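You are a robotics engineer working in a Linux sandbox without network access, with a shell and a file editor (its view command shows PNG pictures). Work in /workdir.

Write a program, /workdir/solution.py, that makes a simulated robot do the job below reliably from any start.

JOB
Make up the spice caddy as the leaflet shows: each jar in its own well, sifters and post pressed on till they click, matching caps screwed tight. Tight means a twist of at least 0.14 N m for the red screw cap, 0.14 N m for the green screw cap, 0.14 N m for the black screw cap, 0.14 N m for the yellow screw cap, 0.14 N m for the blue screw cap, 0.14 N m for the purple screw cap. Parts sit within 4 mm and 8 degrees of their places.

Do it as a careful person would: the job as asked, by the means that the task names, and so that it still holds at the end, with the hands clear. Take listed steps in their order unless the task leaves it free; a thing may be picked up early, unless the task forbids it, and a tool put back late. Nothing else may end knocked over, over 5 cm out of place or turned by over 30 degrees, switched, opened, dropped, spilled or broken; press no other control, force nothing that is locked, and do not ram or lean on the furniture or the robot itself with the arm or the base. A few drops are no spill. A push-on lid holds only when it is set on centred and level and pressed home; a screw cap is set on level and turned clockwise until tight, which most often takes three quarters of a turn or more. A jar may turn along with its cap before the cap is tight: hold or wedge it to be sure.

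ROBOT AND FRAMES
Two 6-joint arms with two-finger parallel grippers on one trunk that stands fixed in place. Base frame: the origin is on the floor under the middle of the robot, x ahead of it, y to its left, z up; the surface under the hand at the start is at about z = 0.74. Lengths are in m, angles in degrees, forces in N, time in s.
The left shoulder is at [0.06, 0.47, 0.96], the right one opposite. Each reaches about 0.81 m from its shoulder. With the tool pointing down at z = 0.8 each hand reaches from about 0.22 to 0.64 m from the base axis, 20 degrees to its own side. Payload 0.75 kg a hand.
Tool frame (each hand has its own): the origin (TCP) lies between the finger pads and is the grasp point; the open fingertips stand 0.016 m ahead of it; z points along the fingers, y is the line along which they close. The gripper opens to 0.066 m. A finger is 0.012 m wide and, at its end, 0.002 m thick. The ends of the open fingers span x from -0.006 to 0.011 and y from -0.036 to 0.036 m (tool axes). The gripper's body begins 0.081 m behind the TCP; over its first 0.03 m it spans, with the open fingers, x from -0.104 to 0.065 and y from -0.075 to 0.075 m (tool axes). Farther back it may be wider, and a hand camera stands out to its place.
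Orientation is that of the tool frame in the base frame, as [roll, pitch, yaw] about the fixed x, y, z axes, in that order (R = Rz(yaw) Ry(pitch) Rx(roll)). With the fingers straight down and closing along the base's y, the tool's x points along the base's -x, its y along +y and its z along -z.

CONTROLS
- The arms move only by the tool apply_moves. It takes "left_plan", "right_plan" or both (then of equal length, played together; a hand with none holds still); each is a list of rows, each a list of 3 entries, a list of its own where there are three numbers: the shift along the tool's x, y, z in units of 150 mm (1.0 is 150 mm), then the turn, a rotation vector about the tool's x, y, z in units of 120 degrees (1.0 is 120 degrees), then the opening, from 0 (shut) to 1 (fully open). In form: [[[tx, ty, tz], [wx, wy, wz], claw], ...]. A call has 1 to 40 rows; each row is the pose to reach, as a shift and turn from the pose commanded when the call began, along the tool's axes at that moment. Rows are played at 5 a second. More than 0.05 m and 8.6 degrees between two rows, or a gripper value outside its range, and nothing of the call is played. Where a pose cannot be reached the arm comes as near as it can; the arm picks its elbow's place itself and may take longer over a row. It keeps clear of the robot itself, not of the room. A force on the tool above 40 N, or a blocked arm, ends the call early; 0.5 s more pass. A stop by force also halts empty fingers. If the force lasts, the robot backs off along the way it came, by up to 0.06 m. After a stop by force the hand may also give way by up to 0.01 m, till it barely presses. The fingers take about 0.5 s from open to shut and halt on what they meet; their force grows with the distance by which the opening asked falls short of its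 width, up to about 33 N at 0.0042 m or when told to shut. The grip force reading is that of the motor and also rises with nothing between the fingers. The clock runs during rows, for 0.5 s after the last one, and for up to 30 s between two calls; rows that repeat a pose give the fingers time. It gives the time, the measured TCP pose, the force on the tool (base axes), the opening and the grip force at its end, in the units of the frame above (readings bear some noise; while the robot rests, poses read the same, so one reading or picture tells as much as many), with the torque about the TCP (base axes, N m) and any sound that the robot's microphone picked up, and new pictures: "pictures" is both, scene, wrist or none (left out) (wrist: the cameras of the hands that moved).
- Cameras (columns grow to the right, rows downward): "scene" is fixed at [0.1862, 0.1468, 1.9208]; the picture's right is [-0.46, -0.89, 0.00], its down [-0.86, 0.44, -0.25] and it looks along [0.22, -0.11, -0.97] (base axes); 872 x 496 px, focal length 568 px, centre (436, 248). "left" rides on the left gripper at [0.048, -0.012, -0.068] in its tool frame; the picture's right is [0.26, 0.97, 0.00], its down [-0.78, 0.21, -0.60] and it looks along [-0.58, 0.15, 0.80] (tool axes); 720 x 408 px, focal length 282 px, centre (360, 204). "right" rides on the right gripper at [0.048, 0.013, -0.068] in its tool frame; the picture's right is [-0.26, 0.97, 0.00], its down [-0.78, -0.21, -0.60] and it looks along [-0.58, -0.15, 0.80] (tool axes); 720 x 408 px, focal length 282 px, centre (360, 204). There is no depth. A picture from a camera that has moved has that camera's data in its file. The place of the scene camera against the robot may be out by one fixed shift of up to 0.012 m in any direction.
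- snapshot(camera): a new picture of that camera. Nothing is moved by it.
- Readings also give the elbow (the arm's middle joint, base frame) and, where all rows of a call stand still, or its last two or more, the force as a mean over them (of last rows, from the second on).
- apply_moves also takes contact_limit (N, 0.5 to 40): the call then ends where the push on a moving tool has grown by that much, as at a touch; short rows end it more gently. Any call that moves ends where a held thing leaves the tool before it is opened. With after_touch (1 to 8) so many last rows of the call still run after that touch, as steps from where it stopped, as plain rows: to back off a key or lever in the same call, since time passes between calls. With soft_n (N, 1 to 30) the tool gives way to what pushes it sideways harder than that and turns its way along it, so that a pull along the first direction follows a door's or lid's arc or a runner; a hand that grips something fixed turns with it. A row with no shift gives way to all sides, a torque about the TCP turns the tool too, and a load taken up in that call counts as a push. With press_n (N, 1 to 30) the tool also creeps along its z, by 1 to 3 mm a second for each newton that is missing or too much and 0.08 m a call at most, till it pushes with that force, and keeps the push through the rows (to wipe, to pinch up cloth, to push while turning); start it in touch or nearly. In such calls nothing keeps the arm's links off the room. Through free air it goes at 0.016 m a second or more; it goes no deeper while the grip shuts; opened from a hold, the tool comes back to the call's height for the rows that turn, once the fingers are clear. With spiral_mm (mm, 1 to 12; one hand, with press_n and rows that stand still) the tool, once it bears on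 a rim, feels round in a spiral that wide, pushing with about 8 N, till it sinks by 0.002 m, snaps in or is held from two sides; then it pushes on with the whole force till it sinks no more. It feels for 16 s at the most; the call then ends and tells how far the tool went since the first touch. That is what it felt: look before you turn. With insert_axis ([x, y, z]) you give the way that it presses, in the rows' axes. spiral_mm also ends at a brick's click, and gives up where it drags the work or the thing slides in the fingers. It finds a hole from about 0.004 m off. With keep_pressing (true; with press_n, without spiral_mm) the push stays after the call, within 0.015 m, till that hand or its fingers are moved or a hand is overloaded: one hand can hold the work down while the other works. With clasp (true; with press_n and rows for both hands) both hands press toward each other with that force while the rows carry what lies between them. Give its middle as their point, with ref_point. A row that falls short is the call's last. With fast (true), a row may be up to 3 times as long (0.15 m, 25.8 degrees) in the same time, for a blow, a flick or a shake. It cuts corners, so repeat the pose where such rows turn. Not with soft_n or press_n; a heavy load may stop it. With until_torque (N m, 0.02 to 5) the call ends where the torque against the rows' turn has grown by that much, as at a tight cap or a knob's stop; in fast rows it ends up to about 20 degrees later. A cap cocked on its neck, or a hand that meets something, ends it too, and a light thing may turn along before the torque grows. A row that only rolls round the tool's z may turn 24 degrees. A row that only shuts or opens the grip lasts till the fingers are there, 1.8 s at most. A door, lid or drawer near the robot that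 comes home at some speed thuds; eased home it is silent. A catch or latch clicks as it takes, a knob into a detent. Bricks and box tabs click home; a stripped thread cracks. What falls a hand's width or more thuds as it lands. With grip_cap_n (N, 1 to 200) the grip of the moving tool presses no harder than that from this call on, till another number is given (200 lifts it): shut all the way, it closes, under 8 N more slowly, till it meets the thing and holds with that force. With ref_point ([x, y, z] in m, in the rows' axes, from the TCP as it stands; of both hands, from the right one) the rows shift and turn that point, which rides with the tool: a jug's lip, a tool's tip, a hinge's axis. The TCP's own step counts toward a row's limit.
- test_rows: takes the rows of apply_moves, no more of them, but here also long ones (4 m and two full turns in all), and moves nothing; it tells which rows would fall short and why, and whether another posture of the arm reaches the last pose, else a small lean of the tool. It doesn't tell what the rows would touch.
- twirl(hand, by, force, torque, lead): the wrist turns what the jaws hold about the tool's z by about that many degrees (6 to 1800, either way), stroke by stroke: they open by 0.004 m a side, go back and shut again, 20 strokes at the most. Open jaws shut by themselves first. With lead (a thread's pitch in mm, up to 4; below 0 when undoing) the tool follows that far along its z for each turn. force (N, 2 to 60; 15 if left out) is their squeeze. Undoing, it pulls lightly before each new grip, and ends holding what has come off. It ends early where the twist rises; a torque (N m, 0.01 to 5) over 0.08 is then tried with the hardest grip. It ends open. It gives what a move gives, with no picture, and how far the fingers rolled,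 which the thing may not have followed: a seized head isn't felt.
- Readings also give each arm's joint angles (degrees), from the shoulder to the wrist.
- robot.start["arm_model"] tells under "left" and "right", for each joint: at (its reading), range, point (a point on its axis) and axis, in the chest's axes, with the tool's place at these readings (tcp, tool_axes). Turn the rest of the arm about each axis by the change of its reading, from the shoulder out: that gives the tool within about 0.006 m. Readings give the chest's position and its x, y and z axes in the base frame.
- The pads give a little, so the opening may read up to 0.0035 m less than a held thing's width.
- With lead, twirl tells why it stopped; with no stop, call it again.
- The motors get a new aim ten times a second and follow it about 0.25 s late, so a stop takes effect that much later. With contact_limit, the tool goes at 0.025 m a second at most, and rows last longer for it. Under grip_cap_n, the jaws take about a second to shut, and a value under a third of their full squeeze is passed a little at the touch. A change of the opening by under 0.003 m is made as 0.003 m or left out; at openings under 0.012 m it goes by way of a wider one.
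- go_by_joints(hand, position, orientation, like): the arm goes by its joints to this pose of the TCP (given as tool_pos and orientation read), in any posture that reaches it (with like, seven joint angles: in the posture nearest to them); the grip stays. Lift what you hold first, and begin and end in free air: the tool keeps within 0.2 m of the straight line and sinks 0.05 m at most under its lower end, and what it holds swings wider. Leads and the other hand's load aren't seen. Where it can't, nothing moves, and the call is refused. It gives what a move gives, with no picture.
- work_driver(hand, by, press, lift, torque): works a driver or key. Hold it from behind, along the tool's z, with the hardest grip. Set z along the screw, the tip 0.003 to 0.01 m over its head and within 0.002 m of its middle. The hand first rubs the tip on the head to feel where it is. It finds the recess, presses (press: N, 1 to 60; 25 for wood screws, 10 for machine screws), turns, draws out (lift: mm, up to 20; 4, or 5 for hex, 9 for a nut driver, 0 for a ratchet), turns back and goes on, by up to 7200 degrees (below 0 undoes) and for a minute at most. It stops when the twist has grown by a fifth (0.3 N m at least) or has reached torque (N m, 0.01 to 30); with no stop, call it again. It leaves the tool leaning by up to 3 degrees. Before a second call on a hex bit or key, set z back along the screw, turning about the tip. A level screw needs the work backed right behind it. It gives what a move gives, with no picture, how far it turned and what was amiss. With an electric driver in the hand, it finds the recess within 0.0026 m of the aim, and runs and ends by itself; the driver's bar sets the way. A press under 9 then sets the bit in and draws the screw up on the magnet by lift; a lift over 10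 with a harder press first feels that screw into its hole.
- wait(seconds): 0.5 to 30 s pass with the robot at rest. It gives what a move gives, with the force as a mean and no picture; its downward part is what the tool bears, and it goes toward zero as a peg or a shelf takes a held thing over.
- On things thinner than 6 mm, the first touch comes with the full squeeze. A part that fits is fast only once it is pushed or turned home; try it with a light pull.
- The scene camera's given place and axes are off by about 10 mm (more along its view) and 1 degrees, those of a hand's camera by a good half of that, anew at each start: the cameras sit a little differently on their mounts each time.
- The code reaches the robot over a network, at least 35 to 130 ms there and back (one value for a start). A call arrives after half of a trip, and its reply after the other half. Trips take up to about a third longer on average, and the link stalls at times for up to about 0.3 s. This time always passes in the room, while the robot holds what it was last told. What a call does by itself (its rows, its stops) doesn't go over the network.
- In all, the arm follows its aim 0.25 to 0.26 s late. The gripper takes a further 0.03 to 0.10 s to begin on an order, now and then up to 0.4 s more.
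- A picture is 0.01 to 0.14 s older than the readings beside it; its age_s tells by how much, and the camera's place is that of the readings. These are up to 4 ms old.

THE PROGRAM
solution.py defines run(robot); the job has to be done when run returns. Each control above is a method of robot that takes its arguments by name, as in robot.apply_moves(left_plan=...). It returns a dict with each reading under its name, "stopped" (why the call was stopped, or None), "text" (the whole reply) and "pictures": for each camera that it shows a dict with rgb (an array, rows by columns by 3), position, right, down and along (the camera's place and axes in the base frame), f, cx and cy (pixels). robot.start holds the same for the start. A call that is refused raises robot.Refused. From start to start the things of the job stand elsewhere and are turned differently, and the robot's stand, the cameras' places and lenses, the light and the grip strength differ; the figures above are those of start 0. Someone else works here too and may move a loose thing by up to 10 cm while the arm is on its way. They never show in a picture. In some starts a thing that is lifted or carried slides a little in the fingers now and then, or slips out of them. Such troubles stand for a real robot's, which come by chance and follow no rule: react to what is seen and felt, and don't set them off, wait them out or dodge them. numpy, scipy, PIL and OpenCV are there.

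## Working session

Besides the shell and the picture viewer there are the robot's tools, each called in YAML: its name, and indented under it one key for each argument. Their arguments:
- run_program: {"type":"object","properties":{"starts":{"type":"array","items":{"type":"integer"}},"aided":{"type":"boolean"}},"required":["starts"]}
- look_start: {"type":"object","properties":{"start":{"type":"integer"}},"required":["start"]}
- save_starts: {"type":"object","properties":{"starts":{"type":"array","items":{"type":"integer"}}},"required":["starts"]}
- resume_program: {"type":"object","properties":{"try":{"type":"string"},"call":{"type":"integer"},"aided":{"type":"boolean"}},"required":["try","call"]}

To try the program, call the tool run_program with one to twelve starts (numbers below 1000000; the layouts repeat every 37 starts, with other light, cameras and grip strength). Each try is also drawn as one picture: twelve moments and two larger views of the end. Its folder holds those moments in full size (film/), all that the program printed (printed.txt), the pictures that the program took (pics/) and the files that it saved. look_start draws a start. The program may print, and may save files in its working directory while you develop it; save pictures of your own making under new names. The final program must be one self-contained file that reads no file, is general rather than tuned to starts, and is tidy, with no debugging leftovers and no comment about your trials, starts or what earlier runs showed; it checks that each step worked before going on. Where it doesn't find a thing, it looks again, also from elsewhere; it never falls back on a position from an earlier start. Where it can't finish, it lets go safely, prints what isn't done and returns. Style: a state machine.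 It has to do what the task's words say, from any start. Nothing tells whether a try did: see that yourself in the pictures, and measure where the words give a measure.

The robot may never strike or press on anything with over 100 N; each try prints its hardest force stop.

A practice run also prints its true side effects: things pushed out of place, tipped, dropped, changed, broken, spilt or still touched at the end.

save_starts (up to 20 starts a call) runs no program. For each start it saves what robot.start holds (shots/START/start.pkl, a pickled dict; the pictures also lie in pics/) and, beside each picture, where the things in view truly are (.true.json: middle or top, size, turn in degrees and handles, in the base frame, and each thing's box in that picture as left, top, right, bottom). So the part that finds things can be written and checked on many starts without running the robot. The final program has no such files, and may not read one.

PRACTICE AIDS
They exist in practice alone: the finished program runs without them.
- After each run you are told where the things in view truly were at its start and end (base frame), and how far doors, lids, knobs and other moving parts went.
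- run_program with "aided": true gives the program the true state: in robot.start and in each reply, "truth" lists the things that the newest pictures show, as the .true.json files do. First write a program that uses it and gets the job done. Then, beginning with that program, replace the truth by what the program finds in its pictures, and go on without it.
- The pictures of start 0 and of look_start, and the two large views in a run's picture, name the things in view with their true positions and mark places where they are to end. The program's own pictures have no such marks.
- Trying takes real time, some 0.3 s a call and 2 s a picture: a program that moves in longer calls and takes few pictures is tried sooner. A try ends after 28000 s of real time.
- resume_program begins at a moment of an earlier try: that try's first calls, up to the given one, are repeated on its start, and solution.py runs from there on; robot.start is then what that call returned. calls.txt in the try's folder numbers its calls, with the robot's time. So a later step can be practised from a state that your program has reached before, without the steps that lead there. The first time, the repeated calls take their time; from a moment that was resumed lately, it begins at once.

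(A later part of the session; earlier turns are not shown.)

```bash
cd /workdir && cat src/h_job.py
```

```text
# ---------------------------------------------------------------- the job

PRESS_FORCES = (9, 15, 20, 25, 30)
THREAD_PITCH, STROKE, TIGHT_TWIST = 0.003, rad(160), 0.38
SEATED_WITHIN = {"jar": (0.011, 0.007, 9), "sifter": (0.004, 0.006, 6), "cap": (0.004, 0.003, 6)}
PECKS = np.r_[np.zeros((2, 2)), 0.0026 * turn(2, rad([0, 180, 60, 240, 120, 300]))[:, :2, 0]]
SIDE_GLANCES = ((0.05, 0, -0.015), (0.035, 0, -0.01), (0.025, 0, 0), (-0.03, 0, -0.01))
ASKEW = rad(9)
PASSING_LINE = -0.07
MOST_STEPS = 1000


class Job:
    """The state machine: each state is a method that returns the next one."""

    def __init__(self, robot):
        self.arms = [Arm(robot, "right"), Arm(robot, "left")]
        self.arm = self.fitter = self.arms[1]
        self.room = Room(self.fitter)
        self.scout = Scout(self.room, self.arms)
        self.part, self.grasp, self.seat, self.goal, self.avoid = self.room.caddy, 0, None, None, ()
        self.surveyed = self.mapped = False

    # ---- taking stock

    def survey(self):
        """Calibrates both arms and finds everything on the table; is done twice if the map has gaps."""
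        scout = self.scout
        for arm in self.arms:
            scout.calibrate_on_caddy(arm)
            scout.scan_side(arm, 10)
        scout.find_prints()
        complete = scout.map_room()
        scout.find_prints()
        scout.find_post()
        self.surveyed, self.mapped = True, complete or self.surveyed
        return self.choose

    def search(self):
        """Looks for a missing part patch by patch, outward from where it or its like was seen last."""
        scout, part, room = self.scout, self.part, self.room
        alike = [p.centre for p in room.things() if p.kind in (part.kind, "caddy")]
        likely = np.r_[(np.mean(alike, 0) if part.last_seen is None else part.last_seen)[:2], 0]
        patches = grid(room.front + np.arange(0.07, 0.5, 0.14), room.wall - np.arange(0.08, TABLE_WIDTH, 0.15), (0,))
        around = np.linspace(-0.06, 0.06, 5)
        for middle in [likely] + sorted(patches, key=lambda place: norm(place - likely)):
            self.arm = self.nearest_arm(middle)
            scout.scan(self.arm, grid(around, around, (TABLE + 0.05,)) + middle, 4)
            scout.find_prints()
            scout.find_post()
            if part.pose is not None:
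                return self.choose
        part.failures += 3
        raise Trouble(f"the {part} is nowhere to be seen")

    def choose(self):
        """Takes up the next part in the leaflet's order."""
        room, missing = self.room, self.scout.missing()
        if room.caddy.given_up:
            return self.finish
        if not self.mapped:
            return self.survey
        if missing:
            self.part = missing[0]
            return self.search
        self.scout.views, self.scout.sightings = [], []
        due = list(filter(room.is_due, room.loose))
        if not due:
            return self.finish
        berth = room.caddy.pose
        if well_reach(berth) > WELL_REACH and not any(p.done for p in room.loose[3:]):
            self.part, berth = room.caddy, caddy_berth(room)
        if berth is None:
            raise Trouble("there is no room for the caddy within reach")
        blockers = [p for p in in_the_way(room, berth) if p.failures < 5]
        D("berth", berth[:2, 3].round(3), *blockers) if blockers or berth is not room.caddy.pose else 0  #D
        if blockers:
            self.part = min(blockers, key=lambda p: (p.failures, tilt_of(p.pose) > 45))
            self.seat, self.avoid = None, between(room.caddy.pose, berth, 4)
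        elif berth is not room.caddy.pose:
            self.seat, self.avoid = berth, ()
        else:
            self.part = min(due, key=attrgetter("rank"))
            self.seat, self.avoid = room.seat_of(self.part), ()
            if room.on_seat(self.part):
                return self.check
        return self.plan

    # ---- fetching a part

    def plan(self):
        """Settles the arm and the grasp. What hems the part in, or lies where it is to be passed on, goes first."""
        room, part = self.room, self.part
        free = any(len(usable_grasps(room, arm, part, part.pose)[0]) for arm in self.arms)
        crowded = np.array([room.front + 0.07, PASSING_LINE]) if free else part.centre[:2]
        gaps = {p: norm(p.centre[:2] - crowded) for p in room.things([part]) if p in room.loose and not p.done}
        neighbours = [p for p in sorted(gaps, key=gaps.get)[:2] if gaps[p] < 0.15]
        aside = [*self.avoid, shift(*crowded, TABLE)]
        for mover, seat, avoid in [(part, self.seat, self.avoid)] + [(p, None, aside) for p in neighbours]:
            mover.last_seen = mover.centre
            plan = plan_move(room, self.arms, mover, seat, avoid)
            if plan:
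                part.failures += mover is not part
                self.part, self.avoid, (self.arm, self.grasp, self.seat) = mover, avoid, plan
                return self.approach
        self.arm = self.nearest_arm(part.centre)
        if part.failures % 3 == 1:
            for doubted in [part] + neighbours:
                self.scout.examine(self.arm, doubted, spread=LOOSE / 3)
        raise Trouble(f"there is no way to take the {part}")

    def approach(self):
        """Looks at the part again from just before it."""
        arm, part, grasps, views = self.arm, self.part, grasps_of(self.part.kind), []
        grasp, back = grasps.poses[self.grasp], shift(z=-BACK_OFF[part.kind])
        stops = arm.joints_for(part.pose @ grasp @ back @ frame(origin=[*SIDE_GLANCES, TCP]))
        handy = (joint_room(stops) > 0) & (self.room.clearance(arm, stops, WIDEST) > 0.015)
        for joints in [*stops[:-1][handy[:-1]][:1], stops[-1]]:
            self.scout.travel(arm, joints)
            views.append(arm.view())
        fit = self.scout.update(part, views)
        if not fit or not fit.evidence[-1].telling:
            self.scout.examine(arm, part, views[-1:])
            self.scout.travel(arm, arm.joints_for(part.pose @ grasp @ back))
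        if norm(part.centre - part.last_seen) > 0.012:
            part.moves += 1
            return self.choose
        arm.open_to(grasps.openings[self.grasp])
        return self.take

    def take(self):
        arm, part, grasps = self.arm, self.part, grasps_of(self.part.kind)
        self.grip(part.pose @ grasps.poses[self.grasp], grasps.widths[self.grasp])
        if part.kind == "caddy":
            return self.slide
        height = SINK[part.kind] + 0.018 if self.room.on_caddy(part) else 0.025
        arm.held, arm.in_hand, arm.sounds = part, inv(grasps.squared[self.grasp]), ""
        self.goal, part.pose = part.pose, None
        self.lift(height)
        return self.deliver

    def slide(self):
        arm, caddy = self.arm, self.part
        hold, bias = inv(caddy.pose) @ arm.pose, arm.bias
        for pushed in in_the_way(self.room, self.seat):
            pushed.lose()
        try:
            for _ in range(2):
                arm.glide(self.seat @ hold, 0.01)
        finally:
            arm.bias = bias
            self.room.move_caddy(on_table(arm.pose @ inv(hold)))
        self.let_go()
        self.scout.examine(arm, caddy)
        caddy.moves += 1
        caddy.failures += caddy.moves > 2
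        return self.choose

    def deliver(self):
        """Decides, from how the part really sits in the hand, whether it goes to its seat or is put down."""
        arm, part = self.arm, self.part
        measured = self.scout.check_hold(arm)
        slid_back = norm(centre_of(part.kind, arm.pose @ arm.in_hand) - centre_of(part.kind, self.goal)) < 0.012
        if slid_back:
            return self.set_down
        if measured and self.seat is not None and not part.given_up:
            goal = self.place_for_held(self.room.seat_of(part))
            if goal is not None:
                self.goal = goal
                return self.insert
        goal = self.place_for_held(None, self.avoid)
        self.goal = self.goal if goal is None else goal
        self.hover(0.025)
        return self.set_down

    def set_down(self):
        arm, part = self.arm, self.part
        if self.lower(-0.0005, tolerance=0.004) > 0.012:
            raise Trouble(f"something is under the {part}")
        part.moves += 1
        self.let_go()
        part.pose = self.room.settled(part.kind, part.pose)
        if not self.scout.update(part, [arm.view()]):
            self.scout.examine(arm, part)
        return self.choose

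    # ---- fitting it

    def insert(self):
        """Measures the seat afresh and lowers the part onto it."""
        arm, part, room = self.arm, self.part, self.room
        sink, on_seat = SINK[part.kind], inv(room.seat_of(part)) @ self.goal
        self.scout.examine(arm, room.base_of(part), near=self.above_goal(HOVER[part.kind]))
        self.goal = room.seat_of(part) @ on_seat
        self.hover(HOVER[part.kind])
        if part.kind == "post":
            self.lower(HOVER["post"] - 0.022, tolerance=0.002, depth=0.005)
        axis = arm.in_hand[:3, 2]
        for aside in np.diff(PECKS, axis=0, prepend=0):
            self.goal = shift(*aside) @ self.goal
            self.lower(sink + 0.002, tolerance=0.0011, depth=0.002)
            high = self.lower(sink - 0.005, tolerance=0.0018, longest=0.004)
            if high < sink - 0.0025 and not arm.clicked:
                high = self.lower(-0.001, tolerance=0.004, longest=0.008)
            if high < 0.005 or arm.clicked:
                return self.press_home if part.kind in ("sifter", "post") else self.release
            arm.glide(shift(z=sink + 0.012) @ self.goal @ inv(arm.in_hand), 0.012)
            self.recheck_hold()
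            if axis @ arm.in_hand[:3, 2] < np.cos(ASKEW):
                break
        arm.glide(shift(z=HOVER[part.kind] - sink - 0.012) @ arm.pose, 0.012)
        raise Trouble(f"the {part} does not go in")

    def press_home(self):
        self.press_till_click(self.arm.in_hand[:3, 3], PRESS_FORCES[:-1])
        return self.release

    def release(self):
        self.let_go()
        self.part.home = self.arm.clicked
        return self.check

    def check(self):
        """Looks at how the part sits, and at what is left to do about it."""
        part = self.part
        if part.home and part.kind in ("sifter", "post"):
            part.pose, part.done = self.room.seat_of(part), True
            return self.choose
        if part.kind == "post":
            part.pose = self.room.seat_of(part)
            return self.tamp
        if not any(self.looks_seated() for _ in range(2)):
            part.failures += 1
            return self.plan if not part.given_up else self.choose
        if part.kind == "jar":
            part.pose, part.done = self.room.seat_of(part), True
        return {"jar": self.choose, "sifter": self.tamp, "cap": self.reach_cap}[part.kind]

    def tamp(self):
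        """Presses on the part's top with the shut fingertips."""
        arm, part = self.fitter, self.part
        self.arm, top = arm, carry(part.pose, UP * HEIGHTS[part.kind])
        goal = self.from_above(top, 0.0) @ shift(*-FINGERTIP)
        self.scout.travel(arm, arm.joints_for(arm.within_reach(shift(z=0.02) @ goal)))
        arm.open_to(0)
        arm.sounds = ""
        felt = arm.creep(shift(z=-0.008) @ goal, -UP, FINGERTIP, longest=0.008) > 0.002
        if felt:
            self.press_till_click(FINGERTIP, PRESS_FORCES)
        part.home = arm.clicked
        arm.glide(shift(z=0.03) @ goal)
        arm.open_to(WIDEST)
        if part.home:
            return self.check
        if not felt:
            part.lose()
        raise Trouble(f"the {part} did not click")

    def reach_cap(self):
        """Brings the open hand over the cap on its jar."""
        self.arm = arm = self.fitter
        self.scout.travel(arm, arm.joints_for(arm.within_reach(shift(z=0.035) @ self.round_cap())))
        return self.screw

    def screw(self):
        """Turns the cap clockwise, stroke by stroke, till a fresh grip finds it tight."""
        arm, cap = self.arm, self.part
        for _ in range(8):
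            arm.open_to(0.06)
            arm.roll_to(-STROKE, 20)
            if not self.scout.update(cap, [arm.view()]):
                raise Trouble(f"the {cap} is not to be seen on its jar")
            self.grip(self.round_cap(), 2 * CAP_RADIUS)
            arm.press(3)
            if cap.home and self.bears_twist():
                self.let_go()
                return self.check_cap
            cap.home = arm.roll_to(STROKE, until_torque=0.17) and self.bears_twist()
            turned = arm.read[5] + STROKE
            cap.pose = shift(z=-THREAD_PITCH * turned / rad(360)) @ cap.pose @ frame(turn(2, -turned))
            arm.press(0)
        raise Trouble(f"the {cap} does not get tight")

    def check_cap(self):
        """A tight cap is level and has gone down its thread."""
        cap = self.part
        self.scout.examine(self.arm, cap, spread=LOOSE / 3)
        _, high, tilt = self.misfit()
        D(" screwed", cap, "aside %.1f high %.1f tilt %.1f" % (_ * 1e3, high * 1e3, tilt))  #D
        if high > -0.0015 or tilt > 6:
            raise Trouble(f"the {cap} is not down on its jar")
        cap.done = True
        return self.choose

    # ---- trouble and the end

    def setback(self, trouble):
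        self.part.failures, self.part.trouble = self.part.failures + 1, str(trouble)
        self.arm.shunned.append(self.arm.read)
        return self.recover if self.part.failures < 2 * MOST_FAILURES else self.finish

    def recover(self):
        """Gets the hand clear after a step that failed, with the part if it is still held."""
        arm, part = self.arm, self.arm.held
        arm.ease_off()
        if part and arm.width < 0.008:
            part.last_seen, arm.held = arm.pose[:3, 3], None
        if not arm.held:
            self.let_go()
            return self.choose
        if arm.clicked:
            return self.release
        self.lift(0.03)
        if part.failures % 2 == 0:
            self.seat = None
        return self.deliver if part.failures % 3 else self.abandon

    def abandon(self):
        """Lowers the held part over a free spot till it touches, however it hangs, and lets go."""
        arm, part, avoid = self.arm, self.arm.held, [self.room.caddy.pose]
        place = self.place_for_held(None, avoid)
        if place is None:
            places, costs = standing_places(self.room, arm, part, avoid)
            goal, rise = self.from_above(places[costs.argmin(), :3, 3] + UP * 0.02, arm.read[5]), HEIGHTS[part.kind]
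        else:
            goal, rise = place @ inv(arm.in_hand), 0.05
        self.scout.travel(arm, arm.joints_for(arm.within_reach(shift(z=rise) @ goal)))
        arm.creep(arm.within_reach(goal), -UP, tolerance=0.01, longest=0.01)
        self.let_go()
        part.lose()
        return self.choose

    def finish(self):
        """Puts down what is still held, takes both hands out of the way and tells what is not done."""
        for self.arm in self.arms * 2:
            try:
                if self.arm.held:
                    self.abandon()
                self.scout.park(self.arm)
            except (Trouble, self.arm.robot.Refused) as trouble:
                print(f"The {self.arm.side} arm is not parked: {trouble}")
        for part in self.room.loose:
            if not part.done:
                print(f"Not done: the {part} ({part.trouble or self.room.caddy.trouble or 'an earlier step is open'})")
        return None

    # ---- motions and measures that the states share

    def nearest_arm(self, point):
        return min(self.arms, key=lambda arm: norm(arm.shoulder - point))

    def place_for_held(self, seat, avoid=()):
        """The best pose for the held part, on a seat or else on the table; None if there is none."""
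        arm = self.arm
        hold = inv(arm.in_hand)[None], np.array([arm.width]), np.zeros(1)
        return best_place(self.room, arm, arm.held, hold, seat, avoid)[2]

    def above_goal(self, height):
        """The posture that holds the part this high over where it is to go."""
        return self.arm.joints_for(self.arm.within_reach(shift(z=height) @ self.goal @ inv(self.arm.in_hand)))

    def hover(self, height):
        """Holds the part over where it is to go, once it has stopped shifting in the fingers."""
        for _ in range(3):
            self.scout.travel(self.arm, self.above_goal(height))
            if self.recheck_hold() < 0.003:
                break

    def recheck_hold(self):
        """Gives how far the part has shifted in the fingers; if a round one has spun, its goal spins along."""
        before = self.arm.in_hand
        self.scout.check_hold(self.arm)
        change = inv(before) @ self.arm.in_hand
        if self.part.kind != "jar":
            self.goal = self.goal @ frame(turn(2, yaw_of(change)))
        return norm(change[:3, 3])

    def lift(self, height):
        """Raises the hand, drawing it away from the wall as far as the window sill demands."""
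        arm, room = self.arm, self.room
        ends = [shift(0, -aside, height) @ arm.pose for aside in (0, 0.012, 0.025, 0.045)]
        clear = [self.clearance_to(end, room.things(), ground=False) for end in ends]
        arm.glide(ends[np.argmax(np.minimum(clear, 0.012))], 0.012)

    def clearance_to(self, end, without, **options):
        """How near the arm comes to anything on the straight way to a pose."""
        arm = self.arm
        joints = arm.joints_for(between(arm.pose, arm.within_reach(end), 5)[1:])
        return self.room.clearance(arm, joints, arm.width, without, **options).min()

    def lower(self, height, **care):
        """Lowers the held part to this height over where it is to go; gives the height it got to."""
        arm = self.arm
        return height + arm.creep(shift(z=height) @ self.goal @ inv(arm.in_hand), -UP, arm.in_hand[:3, 3], **care)

    def round_cap(self):
        """The tool pose that begins a stroke, with the fingertips clear of the jar's shoulders."""
        return self.from_above(self.part.centre + UP * 0.007, -STROKE) @ shift(x=-0.001)

    def from_above(self, point, roll):
        """The tool pose that points straight down at a point, with the last joint at roll."""
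        joints = self.arm.joints_for(self.arm.within_reach(frame(pointing(0), point)))
        return frame(self.arm.tool_at(np.r_[joints[:5], roll])[:3, :3], point)

    def misfit(self):
        """How far the part is beside and above its seat, and by how many degrees it leans."""
        offset = (self.part.pose - self.room.seat_of(self.part))[:3, 3]
        return norm(offset[:2]), offset[2], tilt_of(self.part.pose)

    def looks_seated(self):
        self.scout.examine(self.arm, self.part, spread=LOOSE / 3)
        D(" check", self.part, np.multiply(self.misfit(), (1e3, 1e3, 1)).round(1), self.part.home)  #D
        return np.less_equal(self.misfit(), SEATED_WITHIN[self.part.kind]).all()

    def grip(self, goal, width):
        """Brings the open fingers to the goal and shuts them on something of this width."""
        arm = self.arm
        short = arm.creep(goal, goal[:3, 2], tolerance=0.0013)
        if short > 0.004:
            raise Trouble(f"the fingers did not get round the {self.part}")
        if short > 0.001:
            arm.press(0)
        if short < -0.003:
            arm.creep(goal, -goal[:3, 2], tolerance=0.0013, depth=0.002)
        arm.open_to(0)
        D(" grip", arm.width)  #D
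        if not -0.004 < arm.width - width < 0.0015:
            raise Trouble(f"the fingers did not close on the {self.part}")

    def let_go(self):
        """Takes the push off, opens a little, backs off and opens wide."""
        arm, room = self.arm, self.room
        arm.press(0)
        if arm.held:
            arm.held.pose, arm.held = arm.pose @ arm.in_hand, None
        arm.open_to(arm.width + 0.012)
        if room.clearance(arm, arm.read[None], WIDEST)[0] < 0.02:
            ways = unit(UP * np.array([[0], [1], [9]]) - arm.pose[:3, 2]) * BACK_OFF[self.part.kind]
            ends = [shift(*way) @ arm.pose for way in ways]
            clear = [self.clearance_to(end, [self.part]) for end in ends]
            arm.glide(ends[np.argmax(np.minimum(clear, 0.012) - (0, 0.003, 0.005))], 0.015)
        arm.open_to(WIDEST)

    def press_till_click(self, point, forces):
        """Presses ever harder, unless the part gives way without a click."""
        arm, lowest = self.arm, self.arm.pose[2, 3] - SINK[self.part.kind]
        for force in forces:
            if not arm.clicked and arm.pose[2, 3] > lowest:
                arm.press(force, point)
                D("  press", force, arm.force, arm.pose[2, 3].round(4), arm.sounds)  #D

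    def bears_twist(self):
        """Turns on by small steps; gives whether the cap then holds against the full twist."""
        arm = self.arm
        for _ in range(14):
            arm.roll_to(min(arm.aim[5] + rad(1.3), JOINT_HIGH[5]))
            D("  twist", deg(arm.read[5]).round(1), deg(arm.aim - arm.read)[5].round(1), arm.twist, arm.width)  #D
            if arm.twist >= TIGHT_TWIST:
                return True
        return False


def run(robot):
    job = Job(robot)
    state = job.choose
    for step in itertools.count():
        if step > MOST_STEPS and state == job.choose:
            state = job.finish
        try:
            D("STATE", state.__name__, job.part, job.arm.side)  #D
            state = state()
        except (Trouble, robot.Refused, np.linalg.LinAlgError, cv2.error) as trouble:
            D("TROUBLE", job.part, trouble)  #D
            state = job.setback(trouble)
        if state is None:
            return
```

```bash
cd /workdir && ls runs/029_start302 runs/029_start302/film | head -40; tail -30 runs/029_start302/log.txt | cut -c1-220
```

```text
runs/029_start302:
calls.txt
dump.pkl
film
film.png
log.txt
pics
printed.txt
solution.py

runs/029_start302/film:
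00_0s.png
01_56s.png
02_109s.png
03_204s.png
04_324s.png
05_505s.png
06_695s.png
07_905s.png
08_1117s.png
09_1379s.png
10_1696s.png
11_2048s.png
1425 1980  hold post p0.0/0.0 o0.79/42 w1 [0.4045 0.5418 0.8494] t0.4 #249 slid [-0.3 -0.3  0.3 -0.3 -0.1  0.7] 0.0304
1425 1980 STATE set_down post left
1429 1983   creep 11.9/1.0 4.2/0.5 1.4/0.6 0.0/0.7 [-5. -0.  3.]
1434 1988  update post p0.0/0.0 o0.85/61 w1 [0.4108 0.537  0.8225] t0.5 #251 moved [ 4.2 -2.3  0.3]
1434 1988 STATE choose post left
1434 1988 STATE plan post left
1434 1988 plans post [(0.0, 'left', 0, True)]
1434 1988 STATE approach post left
1438 1996  update post p0.0/0.0 o0.84/239 w2 [0.4125 0.5363 0.8219] t0.1 #252 moved [ 2.1 -1.1 -0.6]
1439 1997 STATE take post left
1443 2001   creep 26.7/1.1 9.2/1.1 2.8/1.2 -0.1/0.2 [2. 0. 3.]
1444 2002  grip 0.0299
1445 2003 STATE deliver post left
1446 2004  hold post p0.0/0.0 o0.77/102 w1 [0.4124 0.5354 0.8498] t1.0 #253 slid [-0.6 -0.4 -0.3  1.3 -0.7 -1.9] 0.0299
1446 2004 STATE insert post left
1450 2013  update caddy p2.5/4.0 o0.00/0 w2 [0.4301 0.1616 0.7583] t0.1 err[1 0 0] tt0 #255 moved [-0.5  0.1  0.1]
1452 2018  update caddy p4.5/6.0 o0.00/0 w3 [0.4302 0.1616 0.7585] t0.0 err[1 0 0] tt0 #256 moved [ 0.1 -0.   0.2]
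1454 2022  hold post p0.0/0.0 o0.69/100 w1 [0.4293 0.1597 0.9648] t0.8 #257 slid [-0.2 -0.4 -0.   0.3 -0.  -0.5] 0.0299
1457 2026   creep 13.3/4.1 5.9/2.4 2.7/0.5 [ 7. -6.  2.]
1465 2034   creep 51.7/0.4 32.4/0.7 11.6/0.7 3.8/0.3 -2.2/1.4 -2.7/1.1 -2.7/1.1 -2.7/1.0 [-0.  0.  1.]
1467 2035   creep 3.1/1.2 -1.0/0.3 [ 4. -2.  1.]
1474 2041   creep 6.0/1.3 4.0/0.6 3.3/0.4 2.5/0.4 2.5/2.3 2.4/2.3 2.3/3.0 [-2.  1.  8.]
1474 2041 STATE press_home post left
1475 2041    !! snap None
1475 2041   press 9 [-0.2  0.9 15.7] 0.9089 snap
1475 2041 STATE release post left
1479 2046 STATE check post left
1479 2046 STATE choose post left
1479 2046 STATE finish post left
1480 2048 END real 2070 cpu 158 rss 216
```

View /workdir/runs/029_start302/film.png

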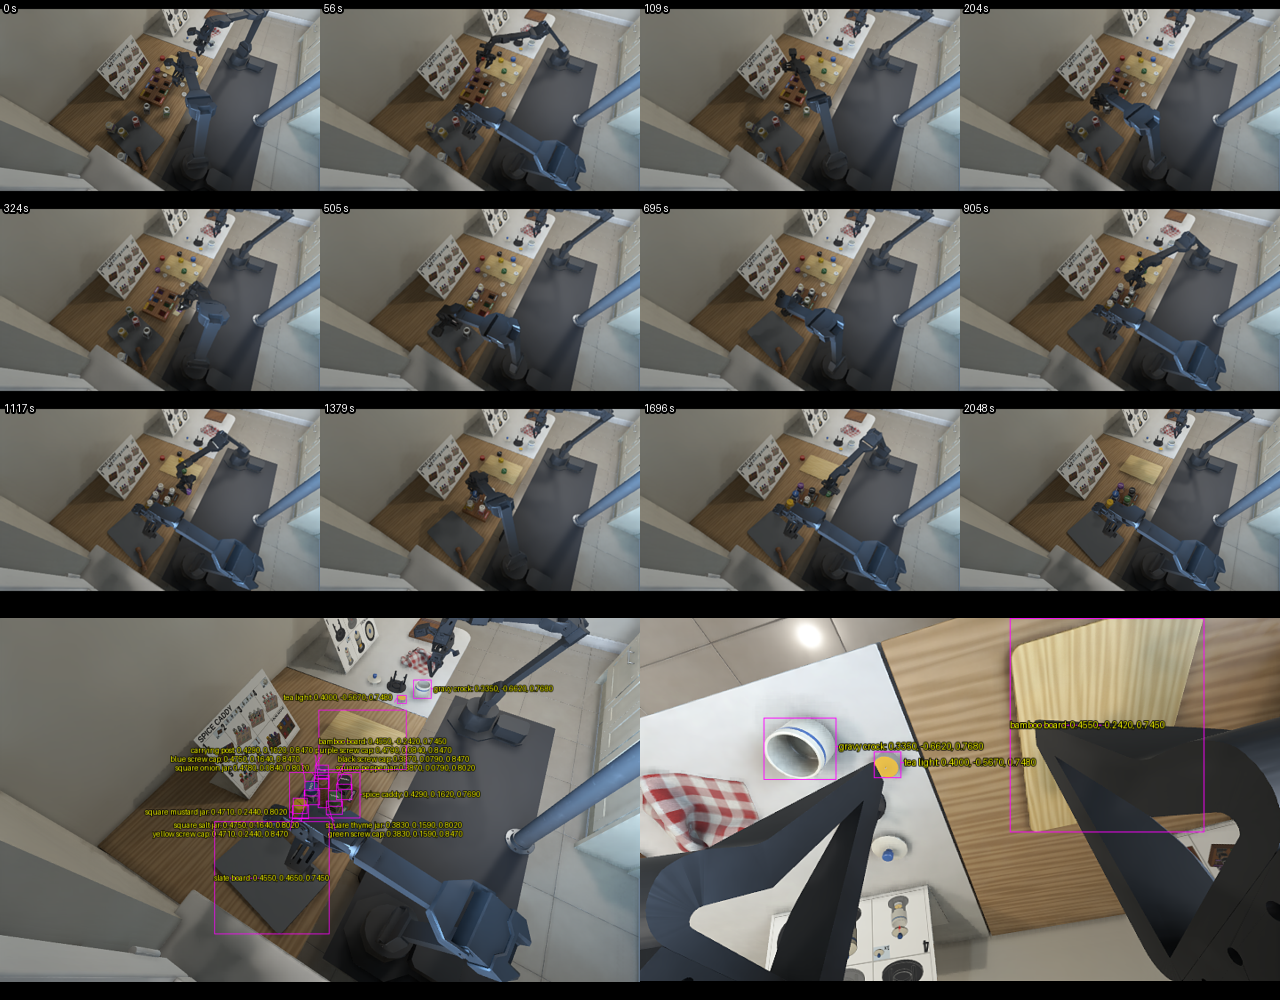

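View /workdir/runs/029_start307/film.png

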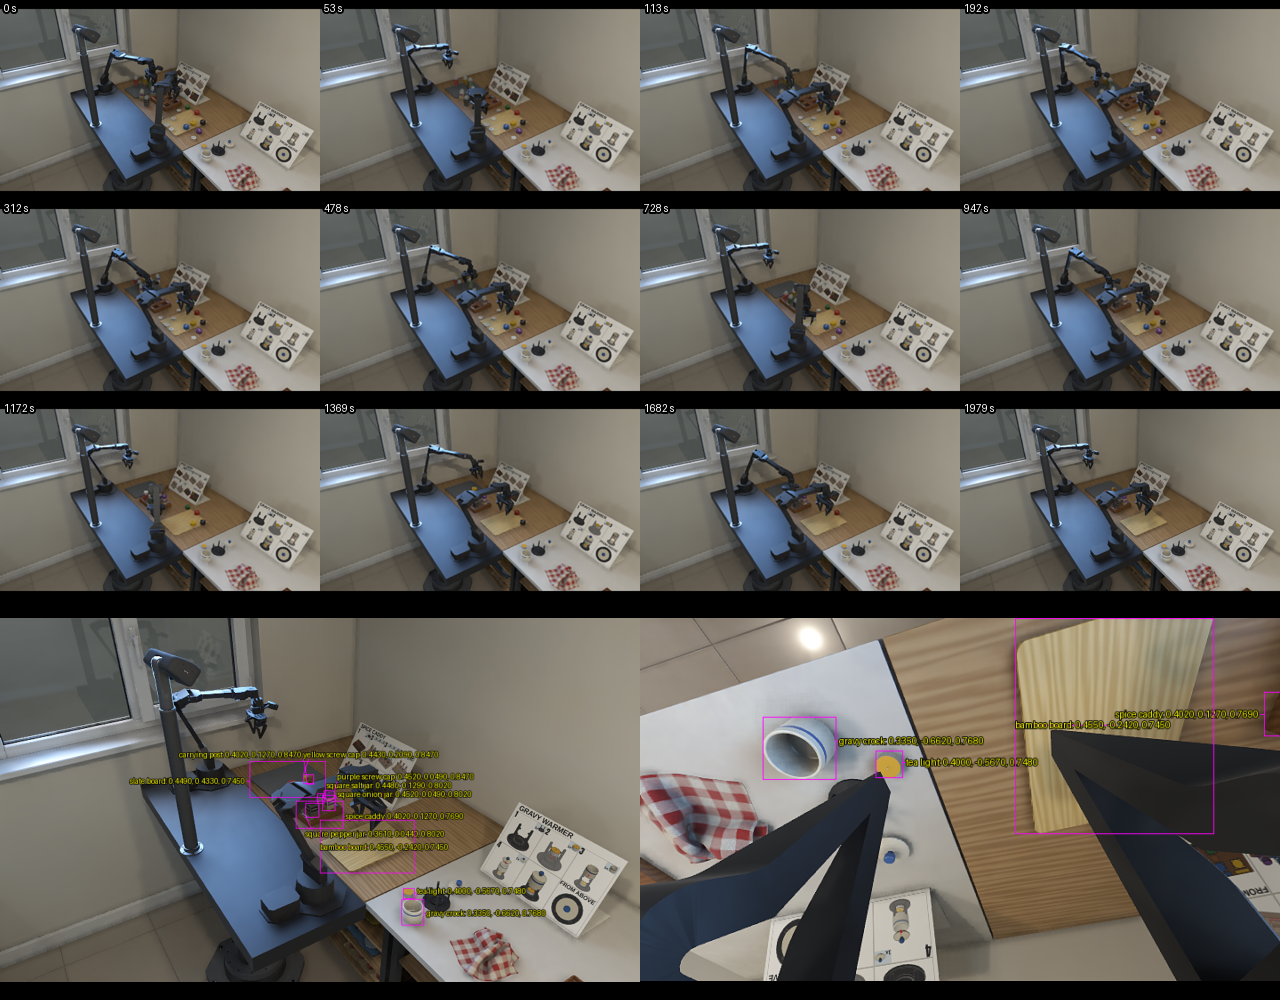

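```bash
cd /workdir && cat src/c_fit.py
```

```text
# ---------------------------------------------------------------- what the parts look like

# Type size of each spice's name, in mm.
TYPE_SIZE = {"caddy": dict(zip(SPICES, (13.17, 13.12, 9.85, 11.92, 13.46, 10.9))),
             "jar": dict(zip(SPICES, (8.95, 11.48, 5.94, 7.1, 8.35, 6.53))),
             "cap": dict(zip(SPICES, (9.25, 11.22, 6.27, 7.61, 8.78, 7.0)))}
LABEL_HEIGHT, LABEL_HALF, LABEL_OUT, CADDY_LABEL_ROW = 0.058, (0.0175, 0.012), 0.0224, 0.083
PROFILES = {"sifter": ((0, .0186), (.001, .0189), (.0108, .0189), (SIFTER_TOP, .0181)),
            "cap": ((0, .0226), (.001, .023), (.024, .023), (CAP_TOP, .0227)),
            "post": POST_PROFILE,
            "neck": ((JAR_BODY, .019), (.0955, .019), (.096, .0165), (JAR_TOP, .0165))}
HEIGHTS = {"caddy": CADDY_TOP, "jar": JAR_TOP, "sifter": SIFTER_TOP, "cap": CAP_TOP, "post": POST_TOP}


def print_at(origin, across, down, pitch):
    """The map from a stencil's (x, y, 1) to points of a part."""
    return np.c_[np.r_[across, 0] * pitch, np.r_[down, 0] * pitch, np.r_[origin, 1]]


@lru_cache(None)
def prints_of(kind, name):
    """The words on a part and their places; a part without a name is known by its outline alone."""
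    flat = (1, 0, 0), (0, -1, 0)
    if kind == "caddy":
        return [(spice, print_at((well[0], np.sign(well[1]) * CADDY_LABEL_ROW, CADDY_TOP), *flat,
                                 TYPE_SIZE[kind][spice] / 2e4)) for spice, well in WELLS.items()]
    if not name:
        return []
    if kind == "jar":
        front = print_at((0, -LABEL_OUT, LABEL_HEIGHT), (1, 0, 0), -UP, TYPE_SIZE[kind][name] / 2e4)
        return [(name, frame(turn(2, k * np.pi / 2)) @ front) for k in range(4)]
    if kind == "cap":
        return [(name, print_at(UP * (CAP_TOP + 0.0007), *flat, TYPE_SIZE[kind][name] / 2e4))]
    return [(DOTS, print_at(UP * (SIFTER_TOP + 0.0005), *flat, 0.001))]


def label_outline(eye):
    """Points and tangents along the borders of those of a jar's labels that face the eye."""
    along = np.linspace(-0.8, 0.8, 7)
    spots = np.r_[grid(along, (-1, 1)), grid((-1, 1), along[::2])] * LABEL_HALF
    points = np.c_[spots[:, 0], np.full(len(spots), -LABEL_OUT), spots[:, 1] + LABEL_HEIGHT]
    tangents = np.eye(3)[[0] * 14 + [2] * 8]
    faces = turn(2, np.arange(4) * np.pi / 2)
    faces = faces[(unit(eye - faces @ (0, -LABEL_OUT, LABEL_HEIGHT)) * faces[:, :, 1]).sum(1) < -0.25]
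    return [(v @ faces.transpose(0, 2, 1)).reshape(-1, 3) for v in (points, tangents)]


def turned_outline(profile, eye):
    """Points and tangents of the visible contour of a part that is round about its z."""
    (z, r), domed = np.array(profile).T, profile is POST_PROFILE
    bearing, distance = np.arctan2(eye[1], eye[0]), np.hypot(eye[0], eye[1]) + 1e-9
    run = np.r_[0, np.cumsum(np.hypot(np.diff(z), np.diff(r)))]
    heights = np.interp(np.arange(0.002, run[-1] - 0.001, 0.004), run, z)
    radii, slopes = np.interp(heights, z, r), (np.diff(r) / np.diff(z))[np.searchsorted(z, heights) - 1]
    grazing = (radii + slopes * (eye[2] - heights)) / distance
    side = abs(grazing) < 0.98
    points, tangents = [], []
    for sign in (1, -1):
        out = turn(2, bearing + sign * np.arccos(grazing[side]))[:, :, 0]
        points.append(out * radii[side, None] + UP * heights[side, None])
        tangents.append(out * slopes[side, None] + UP)
    around = turn(2, np.arange(32) * np.pi / 16)
    rings = np.zeros((32, len(z)), bool)
    rings[:, 0], rings[:, -1] = True, not domed
    facing = (around[:, :2, 0] @ eye[:2])[:, None] > r[1:] + np.diff(r) / np.diff(z) * (eye[2] - z[1:])
    rings[:, 1:-1] = np.diff(facing, axis=1) & domed
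    rings[:, 1] |= domed and distance < 0.4 * eye[2]
    at, k = rings.nonzero()
    points.append(around[at, :, 0] * r[k, None] + UP * z[k, None])
    tangents.append(around[at, :, 1])
    points, tangents = np.concatenate(points), np.concatenate(tangents)
    rays = points[:, None] + unit(eye - points)[:, None] * np.geomspace(0.002, 0.16, 24)[:, None]
    inside = norm(rays[..., :2], axis=2) < np.interp(rays[..., 2], z, r, 0, 0) - 0.0001
    return points[~inside.any(1)], tangents[~inside.any(1)]


def outline_of(kind, eye):
    """Points and tangents of those edges of a part that show clearly from the eye."""
    points, tangents = turned_outline(PROFILES["neck" if kind == "jar" else kind], eye)
    beyond = unit(points[:, :2]) @ unit(eye[:2]) < 0.3
    if kind == "jar":
        return [np.r_[a, b[beyond & (points[:, 2] > 0.09)]] for a, b in zip(label_outline(eye), (points, tangents))]
    clear = beyond | (points[:, 2] < SIFTER_TOP) | (kind != "sifter")
    return points[clear], tangents[clear]


@lru_cache(None)
def hull_of(kind):
    """Points spread over a part's surface."""
    if kind == "caddy":
        points = grid(np.linspace(-1, 1, 17), np.linspace(-1, 1, 13), (0.15, 1))
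        return points[abs(points[:, :2]).max(1) == 1] * np.r_[CADDY_HALF, CADDY_TOP]
    if kind == "leaflet":
        return grid((0,), (-1.05, 1.05), (0, 2)) * (0, *LEAFLET_HALF[::-1]) @ turn(1, LEAFLET_LEAN).T
    if kind == "jar":
        body = grid((-1, 0, 1), (-1, 0, 1), np.linspace(0, 1, 4)) * (JAR_HALF, JAR_HALF, JAR_BODY)
        return np.r_[body, hull_of("neck")]
    z, r = np.array(PROFILES[kind]).T
    heights = np.linspace(z[0], z[-1], 2 + int((z[-1] - z[0]) / 0.012))
    around = turn(2, np.arange(12) * np.pi / 6)[:, :, 0]
    return np.concatenate([around * np.interp(h, z, r) + UP * h for h in heights])


def centre_of(kind, pose):
    return carry(pose, UP * HEIGHTS[kind] / 2)


def floor_of(kind, pose):
    """The height of a part's lowest point above the table."""
    return carry(pose, hull_of(kind))[..., 2].min(-1) - TABLE


# ---------------------------------------------------------------- views and pose fitting

FINGER_SECTIONS = ((0.016, -0.004, 0.008, 0.003), (0.0, -0.012, 0.012, 0.010),
                   (-0.02, -0.02, 0.02, 0.02), (-0.04, -0.026, 0.024, 0.03),
                   (-0.055, -0.03, 0.027, 0.034), (-0.08, -0.03, 0.027, 0.036))
EDGE_WEIGHT, GLOSS_WITHIN, GLOSS_GAIN = 0.35, 0.098, 0.3
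LINEAR = np.float32((np.arange(256) / 255) ** 2.2)


class View:
    """A hand camera's picture, with the arm's readings at the time."""

    def __init__(self, arm, picture):
        self.arm, self.read, self.width = arm, arm.read, arm.width
        self.rgb = np.ascontiguousarray(picture["rgb"], np.uint8)
        self.lens = np.array([[picture["f"], 0, picture["cx"] - 0.5],
                              [0, picture["f"], picture["cy"] - 0.5], [0, 0, 1]])
        self.grey = LINEAR[self.rgb] @ np.float32([0.3, 0.45, 0.25])
        self.words = self.dots = None
        self.place()

    def place(self):
        """Works out where the camera was, and which pixels the fingers leave free."""
        self.tool = self.arm.tool_at(self.read)
        self.camera = self.tool @ self.arm.mount
        self.free = np.zeros(self.grey.shape, np.uint8)
        self.free[2:-2, 2:-2] = 1
        for sign in (1, -1):
            self.mask([(x, sign * (self.width / 2 + y), z) for z, *xs, thick in FINGER_SECTIONS
                       for x in xs for y in (0, 1.3 * thick)])

    def mask(self, points):
        """Leaves out what is hidden behind the hull of points that ride with the tool."""
        cv2.fillConvexPoly(self.free, cv2.convexHull(np.int32(self.project(inv(self.arm.mount), points))), 0)

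    def project(self, in_camera, points):
        points = carry(in_camera, points)
        return points[..., :2] / np.maximum(points[..., 2:], 0.004) * self.lens[0, 0] + self.lens[:2, 2]

    def rays(self, pixels):
        return np.c_[pixels, np.ones(len(pixels))] @ (self.camera[:3, :3] @ inv(self.lens)).T

    def shows(self, pixels):
        x, y = np.int32(np.clip(pixels, 0, np.array(self.free.shape[::-1]) - 1)).T
        return self.free[y, x] > 0


class Evidence:
    """Demands on a part's pose from one view: each point is to project onto a line."""

    def __init__(self, view, pose):
        self.view, self.in_camera, self.rows = view, inv(view.camera) @ pose, np.zeros((0, 8))
        self.prints = self.prints_due = self.edges = self.edges_due = 0

    def add(self, points, normals, pixels, weight, turned=False):
        """Points of a turned contour stay where they are when the part spins."""
        each = np.ones(len(points))
        rows = np.c_[points, normals, (normals * pixels).sum(1), weight * each, turned * each]
        self.rows = np.r_[self.rows, rows]

    @property
    def telling(self):
        return self.prints > 0.3 or self.edges > max(12, 0.5 * self.edges_due)

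    def of_prints(self):
        self.rows = self.rows[self.rows[:, 6] > EDGE_WEIGHT]
        return self

    def linearised(self, in_camera):
        """Weighted misses, and their change with a twist of the part in the camera's frame."""
        points, normals, lines, weights, turned = np.split(self.rows, (3, 5, 6, 7), axis=1)
        points = np.where(turned, points @ turn(2, yaw_of(inv(self.in_camera) @ in_camera)), points)
        misses = (normals * self.view.project(in_camera, points)).sum(1) - lines[:, 0]
        p = carry(in_camera, points)
        scale = self.view.lens[0, 0] / np.maximum(p[:, 2:], 0.004)
        pull = np.c_[normals, -(normals * p[:, :2]).sum(1) / p[:, 2]] * scale
        weights = weights / np.hypot(0.25, 0.00015 * scale)
        return misses * weights[:, 0], np.c_[np.cross(p, pull), pull] * weights


def match_print(found, name, layout, reach):
    """Looks for a print within reach (px) of its place, if it faces the camera and is large enough."""
    plane = found.in_camera[:3] @ layout
    if plane[2, 2] < 0.03 or unit(np.cross(plane[:, 0], plane[:, 1])) @ unit(plane[:, 2]) < 0.2:
        return
    homography = found.view.lens @ plane
    ends = mapped(homography, [(0, 0), (1, 0), (0, 1)])
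    stretch = norm(inv((ends[1:] - ends[0]).T), axis=1)
    if stretch[0] < (1.6 if name == DOTS else 4) and stretch[1] < (1.6 if name == DOTS else 5):
        margin = np.int32(np.clip(stretch * reach, 3, 40))
        (match_dots if name == DOTS else match_word)(found, name, layout, homography, margin)


def match_word(found, name, layout, homography, margin):
    """Measures where each half of a word is, as it is seen or else with its shading evened out."""
    view, half = found.view, stencil(name)[1]
    part = half - (half[0] // 2, 0)
    spots = [s for s in (part - half, half - part)
             if view.shows(mapped(homography, s + grid((-.9, 0, .9), (-.9, .9)) * part)).all()]
    if not spots:
        return
    found.prints_due += len(spots) / 2
    model = as_seen(name, homography)
    pairs = [(cut_out(view.grey, homography @ slide(*spot), part + margin), cut_out(model, slide(*half + spot), part))
             for spot in spots]
    maps = [cv2.matchTemplate(window, piece, cv2.TM_CCOEFF_NORMED) for window, piece in pairs]
    for k, (window, piece) in enumerate(pairs):
        if maps[k].max() < 0.8:
            evened = window / ground_of(window, name), piece - ground_of(piece, name)
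            maps[k] = max(maps[k], cv2.matchTemplate(*evened, cv2.TM_CCOEFF_NORMED), key=np.max)
    score, common = peak_of(sum(cv2.dilate(m, None) + m for m in maps) / (2 * len(maps)))
    corner = np.maximum(np.int32(np.round(common)) - 3, 0)
    for spot, scores in zip(spots, maps):
        best, at = peak_of(scores[corner[1]:corner[1] + 7, corner[0]:corner[0] + 7])
        if min(score, best) > 0.62:
            pixel = mapped(homography, spot + corner + at - margin)
            found.add([(layout @ np.r_[spot, 1])[:3]] * 2, np.eye(2), np.array([pixel] * 2), 1.0)
            found.prints += min(1.0, (best - 0.55) / 0.3) / 2


def match_dots(found, name, layout, homography, margin):
    """Measures where each of the sifter's holes is, however it is spun."""
    view, margin = found.view, margin.max()
    if not view.shows(mapped(homography, DOT_SPOTS * 1.25)).all():
        return
    found.prints_due += 1
    tries = []
    for spin in turn(2, DOT_SPINS):
        window = dark_spots(cut_out(view.grey, homography @ spin, stencil(name)[1] + margin))
        model = dark_spots(as_seen(name, homography @ spin))
        score, at = peak_of(cv2.matchTemplate(window, model, cv2.TM_CCOEFF_NORMED))
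        tries.append((score, mapped(spin, DOT_SPOTS + at - margin)))
    score, spots = max(tries, key=by_cost)
    if score < 0.6:
        return
    cells = grid(np.arange(-6, 7), np.arange(-6, 7)) / 2
    for _ in range(3):
        patches = cv2.remap(view.grey, np.float32(mapped(homography, spots[:, None] + cells)), None, cv2.INTER_LINEAR)
        dark = np.maximum(0, 0.9 * np.percentile(patches, 70, 1)[:, None] - patches) * (norm(cells, axis=1) < 2.95)
        spots = spots + dark @ cells / (dark.sum(1)[:, None] + 1e-9)
    spin = turn(2, np.angle(np.vdot(DOT_SPOTS @ (1, 1j), spots @ (1, 1j))))
    points = np.c_[DOT_SPOTS, np.ones(9)] @ (layout[:3] @ spin).T
    found.add(np.repeat(points, 2, 0), np.tile(np.eye(2), (9, 1)), np.repeat(mapped(homography, spots), 2, 0), 1.5)
    found.prints += min(1.0, (score - 0.5) / 0.3)


def colour_steps(colour):
    """How sharply the colour changes along each search line; hue counts more than shade."""
    change = (colour[:, 4:] - colour[:, :-4]) / (colour.mean(1, keepdims=True) + 0.02)
    return norm(change - 0.5 * change.mean(2, keepdims=True), axis=2)


def redness_steps(colour):
    """How sharply each search line leaves the post's red wood, going outward."""
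    redness = cv2.GaussianBlur(np.log((colour[..., 0] + 0.002) / (colour[..., 1] + 0.002)), (7, 1), 1.3)
    wood = np.clip((redness - np.percentile(redness, 75) + 0.3) / 0.2, 0, 1)
    drop = np.maximum(redness[:, :-4] - redness[:, 4:], 0) * np.pad(wood, ((0, 0), (2, 0)), "edge")[:, :-6]
    return 0.25 * np.log1p(drop / 0.1)


def match_edges(found, kind, reach):
    view, in_camera = found.view, found.in_camera
    points, tangents = outline_of(kind, inv(in_camera)[:3, 3])
    pixels = view.project(in_camera, points)
    along = unit(view.project(in_camera, points + 1e-4 * tangents) - pixels)
    outward = pixels - view.project(in_camera, UP * np.clip(points, 0.012, HEIGHTS[kind] - 0.012))
    normals = along[:, ::-1] * (1, -1)
    normals[(normals * outward).sum(1) < 0] *= -1
    seen = view.shows(pixels + 4 * normals) & view.shows(pixels - 4 * normals)
    if not seen.any():
        return
    points, pixels, along, normals = points[seen], pixels[seen], along[seen], normals[seen]
    steps = np.arange(-reach - 2, reach + 2.1, 0.5)
    line = pixels[:, None] + normals[:, None] * steps[:, None]
    colour = sum(LINEAR[cv2.remap(view.rgb, np.float32(line + along[:, None] * aside), None,
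                                  cv2.INTER_LINEAR, borderMode=cv2.BORDER_REPLICATE)]
                 for aside in (-1.5, -0.5, 0.5, 1.5)) / 4
    strength, steps = colour_steps(colour), steps[2:-2]
    if kind == "post":
        glossy = carry(in_camera, points)[:, 2:] < GLOSS_WITHIN
        strength = np.where(glossy, GLOSS_GAIN * np.log1p(strength / 0.3),
                            redness_steps(colour) + 0.1 * np.log1p(strength / 0.1))
    peaks = (strength[:, 1:-1] >= strength[:, 2:]) & (strength[:, 1:-1] > strength[:, :-2])
    best = 1 + (peaks * strength[:, 1:-1] * np.exp(-0.5 * (steps[1:-1] / reach) ** 2)).argmax(1)
    before, top, after = (strength[np.arange(len(best)), best + k] for k in (-1, 0, 1))
    good = peaks.any(1) & (top > 0.09)
    offsets = steps[best] + 0.25 * (before - after) / np.minimum(before + after - 2 * top, -1e-6)
    found.add(points[good], normals[good], (pixels + normals * offsets[:, None])[good], EDGE_WEIGHT,
              kind != "jar" or points[good, 2] > JAR_BODY)
    close = abs(offsets) < max(1.2, 0.0006 * view.lens[0, 0] / max(centre_of(kind, in_camera)[2], 0.05))
    found.edges += (np.minimum(1, top / 0.2) * good * close).sum()
    found.edges_due += len(good)


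def evidence_of(view, kind, name, pose, reach):
    """Looks for a part's prints and outline within reach (mm) of where the pose puts them."""
    found = Evidence(view, pose)
    if kind != "caddy" and not view.shows(view.project(found.in_camera, hull_of(kind))).any():
        return found
    depth = max(centre_of(kind, found.in_camera)[2], 0.12 if kind == "caddy" else 0.07)
    pixels = max(2, round(reach * 0.001 * view.lens[0, 0] / depth))
    for word, layout in prints_of(kind, name):
        match_print(found, word, layout, pixels)
    if kind == "post" or (kind != "caddy" and reach <= 4 and (found.prints or not found.prints_due)):
        match_edges(found, kind, pixels)
    return found


def adjoint(pose):
    rotation = pose[:3, :3]
    return np.block([[rotation, np.zeros((3, 3))], [np.cross(pose[:3, 3], rotation.T).T, rotation]])


# How far a pose may be from its prior: three turns (rad) and three shifts (m).
LOOSE = np.array([0.15, 0.15, 0.3, 0.02, 0.02, 0.02])
FLAT = np.array([1e-4, 1e-4, 0.3, 0.02, 0.02, 1e-5])
RESTING = np.array([0.02, 0.02, 0.2, 0.01, 0.01, 0.0015])
HELD = np.array([0.02, 0.15, 0.06, 0.004, 0.001, 0.004])


def solve_pose(evidence, pose, prior, axes, spread, slack=1.0):
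    """The pose that suits the evidence and lies within spread of the prior in the frame axes."""
    evidence = [e for e in evidence if len(e.rows)]
    for _ in range(3):
        lhs = np.diag(spread ** -2.0)
        rhs = -lhs @ to_twist(inv(axes) @ pose @ inv(prior) @ axes)
        for e in evidence:
            misses, slopes = e.linearised(inv(e.view.camera) @ pose)
            slopes = slopes @ adjoint(inv(e.view.camera) @ axes)
            trusted = slopes.T / (1 + (misses / (1.5 * slack)) ** 2)
            lhs, rhs = lhs + trusted @ slopes, rhs - trusted @ misses
        pose = axes @ from_twist(np.linalg.solve(lhs, rhs)) @ inv(axes) @ pose
    return pose


class Fit:
    """A part's pose, refined against some views, and how well they bear it out."""

    def __init__(self, views, kind, name, prior, reaches=(5, 3, 2), spread=LOOSE, axes=None):
        if axes is None:
            axes = frame(origin=centre_of(kind, prior))
        self.kind, self.name, self.pose = kind, name, prior
        for reach in reaches:
            self.evidence = [evidence_of(v, kind, name, self.pose, reach) for v in views]
            self.pose = solve_pose(self.evidence, self.pose, prior, axes, spread, reach / 2)
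        self.prints, self.prints_due, self.edges, self.edges_due = np.sum(
            [(0, 0, 0, 0)] + [(e.prints, e.prints_due, e.edges, e.edges_due) for e in self.evidence], 0)
        self.witnesses, self.moved = sum(e.telling for e in self.evidence), norm((self.pose - prior)[:3, 3])
        self.outline = self.edges / (self.edges_due + 5)
        self.support = self.prints + (self.edges - 0.3 * self.edges_due) / 20


def best_fit(views, part, priors, reach, spread, axes=None):
    """The fit from that one of several priors which the views bear out best."""
    fits = [Fit(views, part.kind, part.name, prior, (reach, min(reach, 4), 2, 2), spread, axes) for prior in priors]
    return max(fits, key=by_support)


def calibrate(arms, poses, sightings):
    """Adjusts the arms' errors and the parts' poses together; the first pose is the caddy's.

    sightings holds pairs of an index into poses and the evidence of one view.
    """
    size = len(ERROR_SPREAD)
    first = {arm: size * i for i, arm in enumerate(arms)}
    spread = np.r_[np.tile(ERROR_SPREAD, len(arms)), FLAT * 10, np.tile(LOOSE, len(poses) - 1)]
    for slack in (30, 8, 3, 1.5, 1.5):
        lhs, rhs, cameras = np.diag(spread ** -2.0), np.zeros(len(spread)), {}
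        rhs[:size * len(arms)] = np.concatenate([-arm.errors / ERROR_SPREAD ** 2 for arm in arms])
        for index, e in sightings:
            arm = e.view.arm
            if e.view not in cameras:
                camera = arm.camera_at(e.view.read, arm.errors)
                cameras[e.view] = camera, np.transpose(
                    [to_twist(inv(arm.camera_at(e.view.read, arm.errors + step)) @ camera) * 1e5
                     for step in np.eye(size) * 1e-5])
            camera, by_errors = cameras[e.view]
            misses, slopes = e.linearised(inv(camera) @ poses[index])
            slopes = slopes @ np.c_[by_errors, adjoint(inv(camera) @ frame(origin=poses[index][:3, 3]))]
            trusted = slopes.T / (1 + (misses / slack) ** 2)
            at = np.r_[first[arm] + np.arange(size), size * len(arms) + 6 * index + np.arange(6)]
            lhs[np.ix_(at, at)] += trusted @ slopes
            rhs[at] -= trusted @ misses
        step = np.linalg.solve(lhs, rhs)
        for arm in arms:
            arm.errors = arm.errors + step[first[arm]:first[arm] + size]
        poses = [frame(from_rotvec(v[:3]) @ pose[:3, :3], pose[:3, 3] + v[3:])
                 for pose, v in zip(poses, step[size * len(arms):].reshape(-1, 6))]
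    return poses
```

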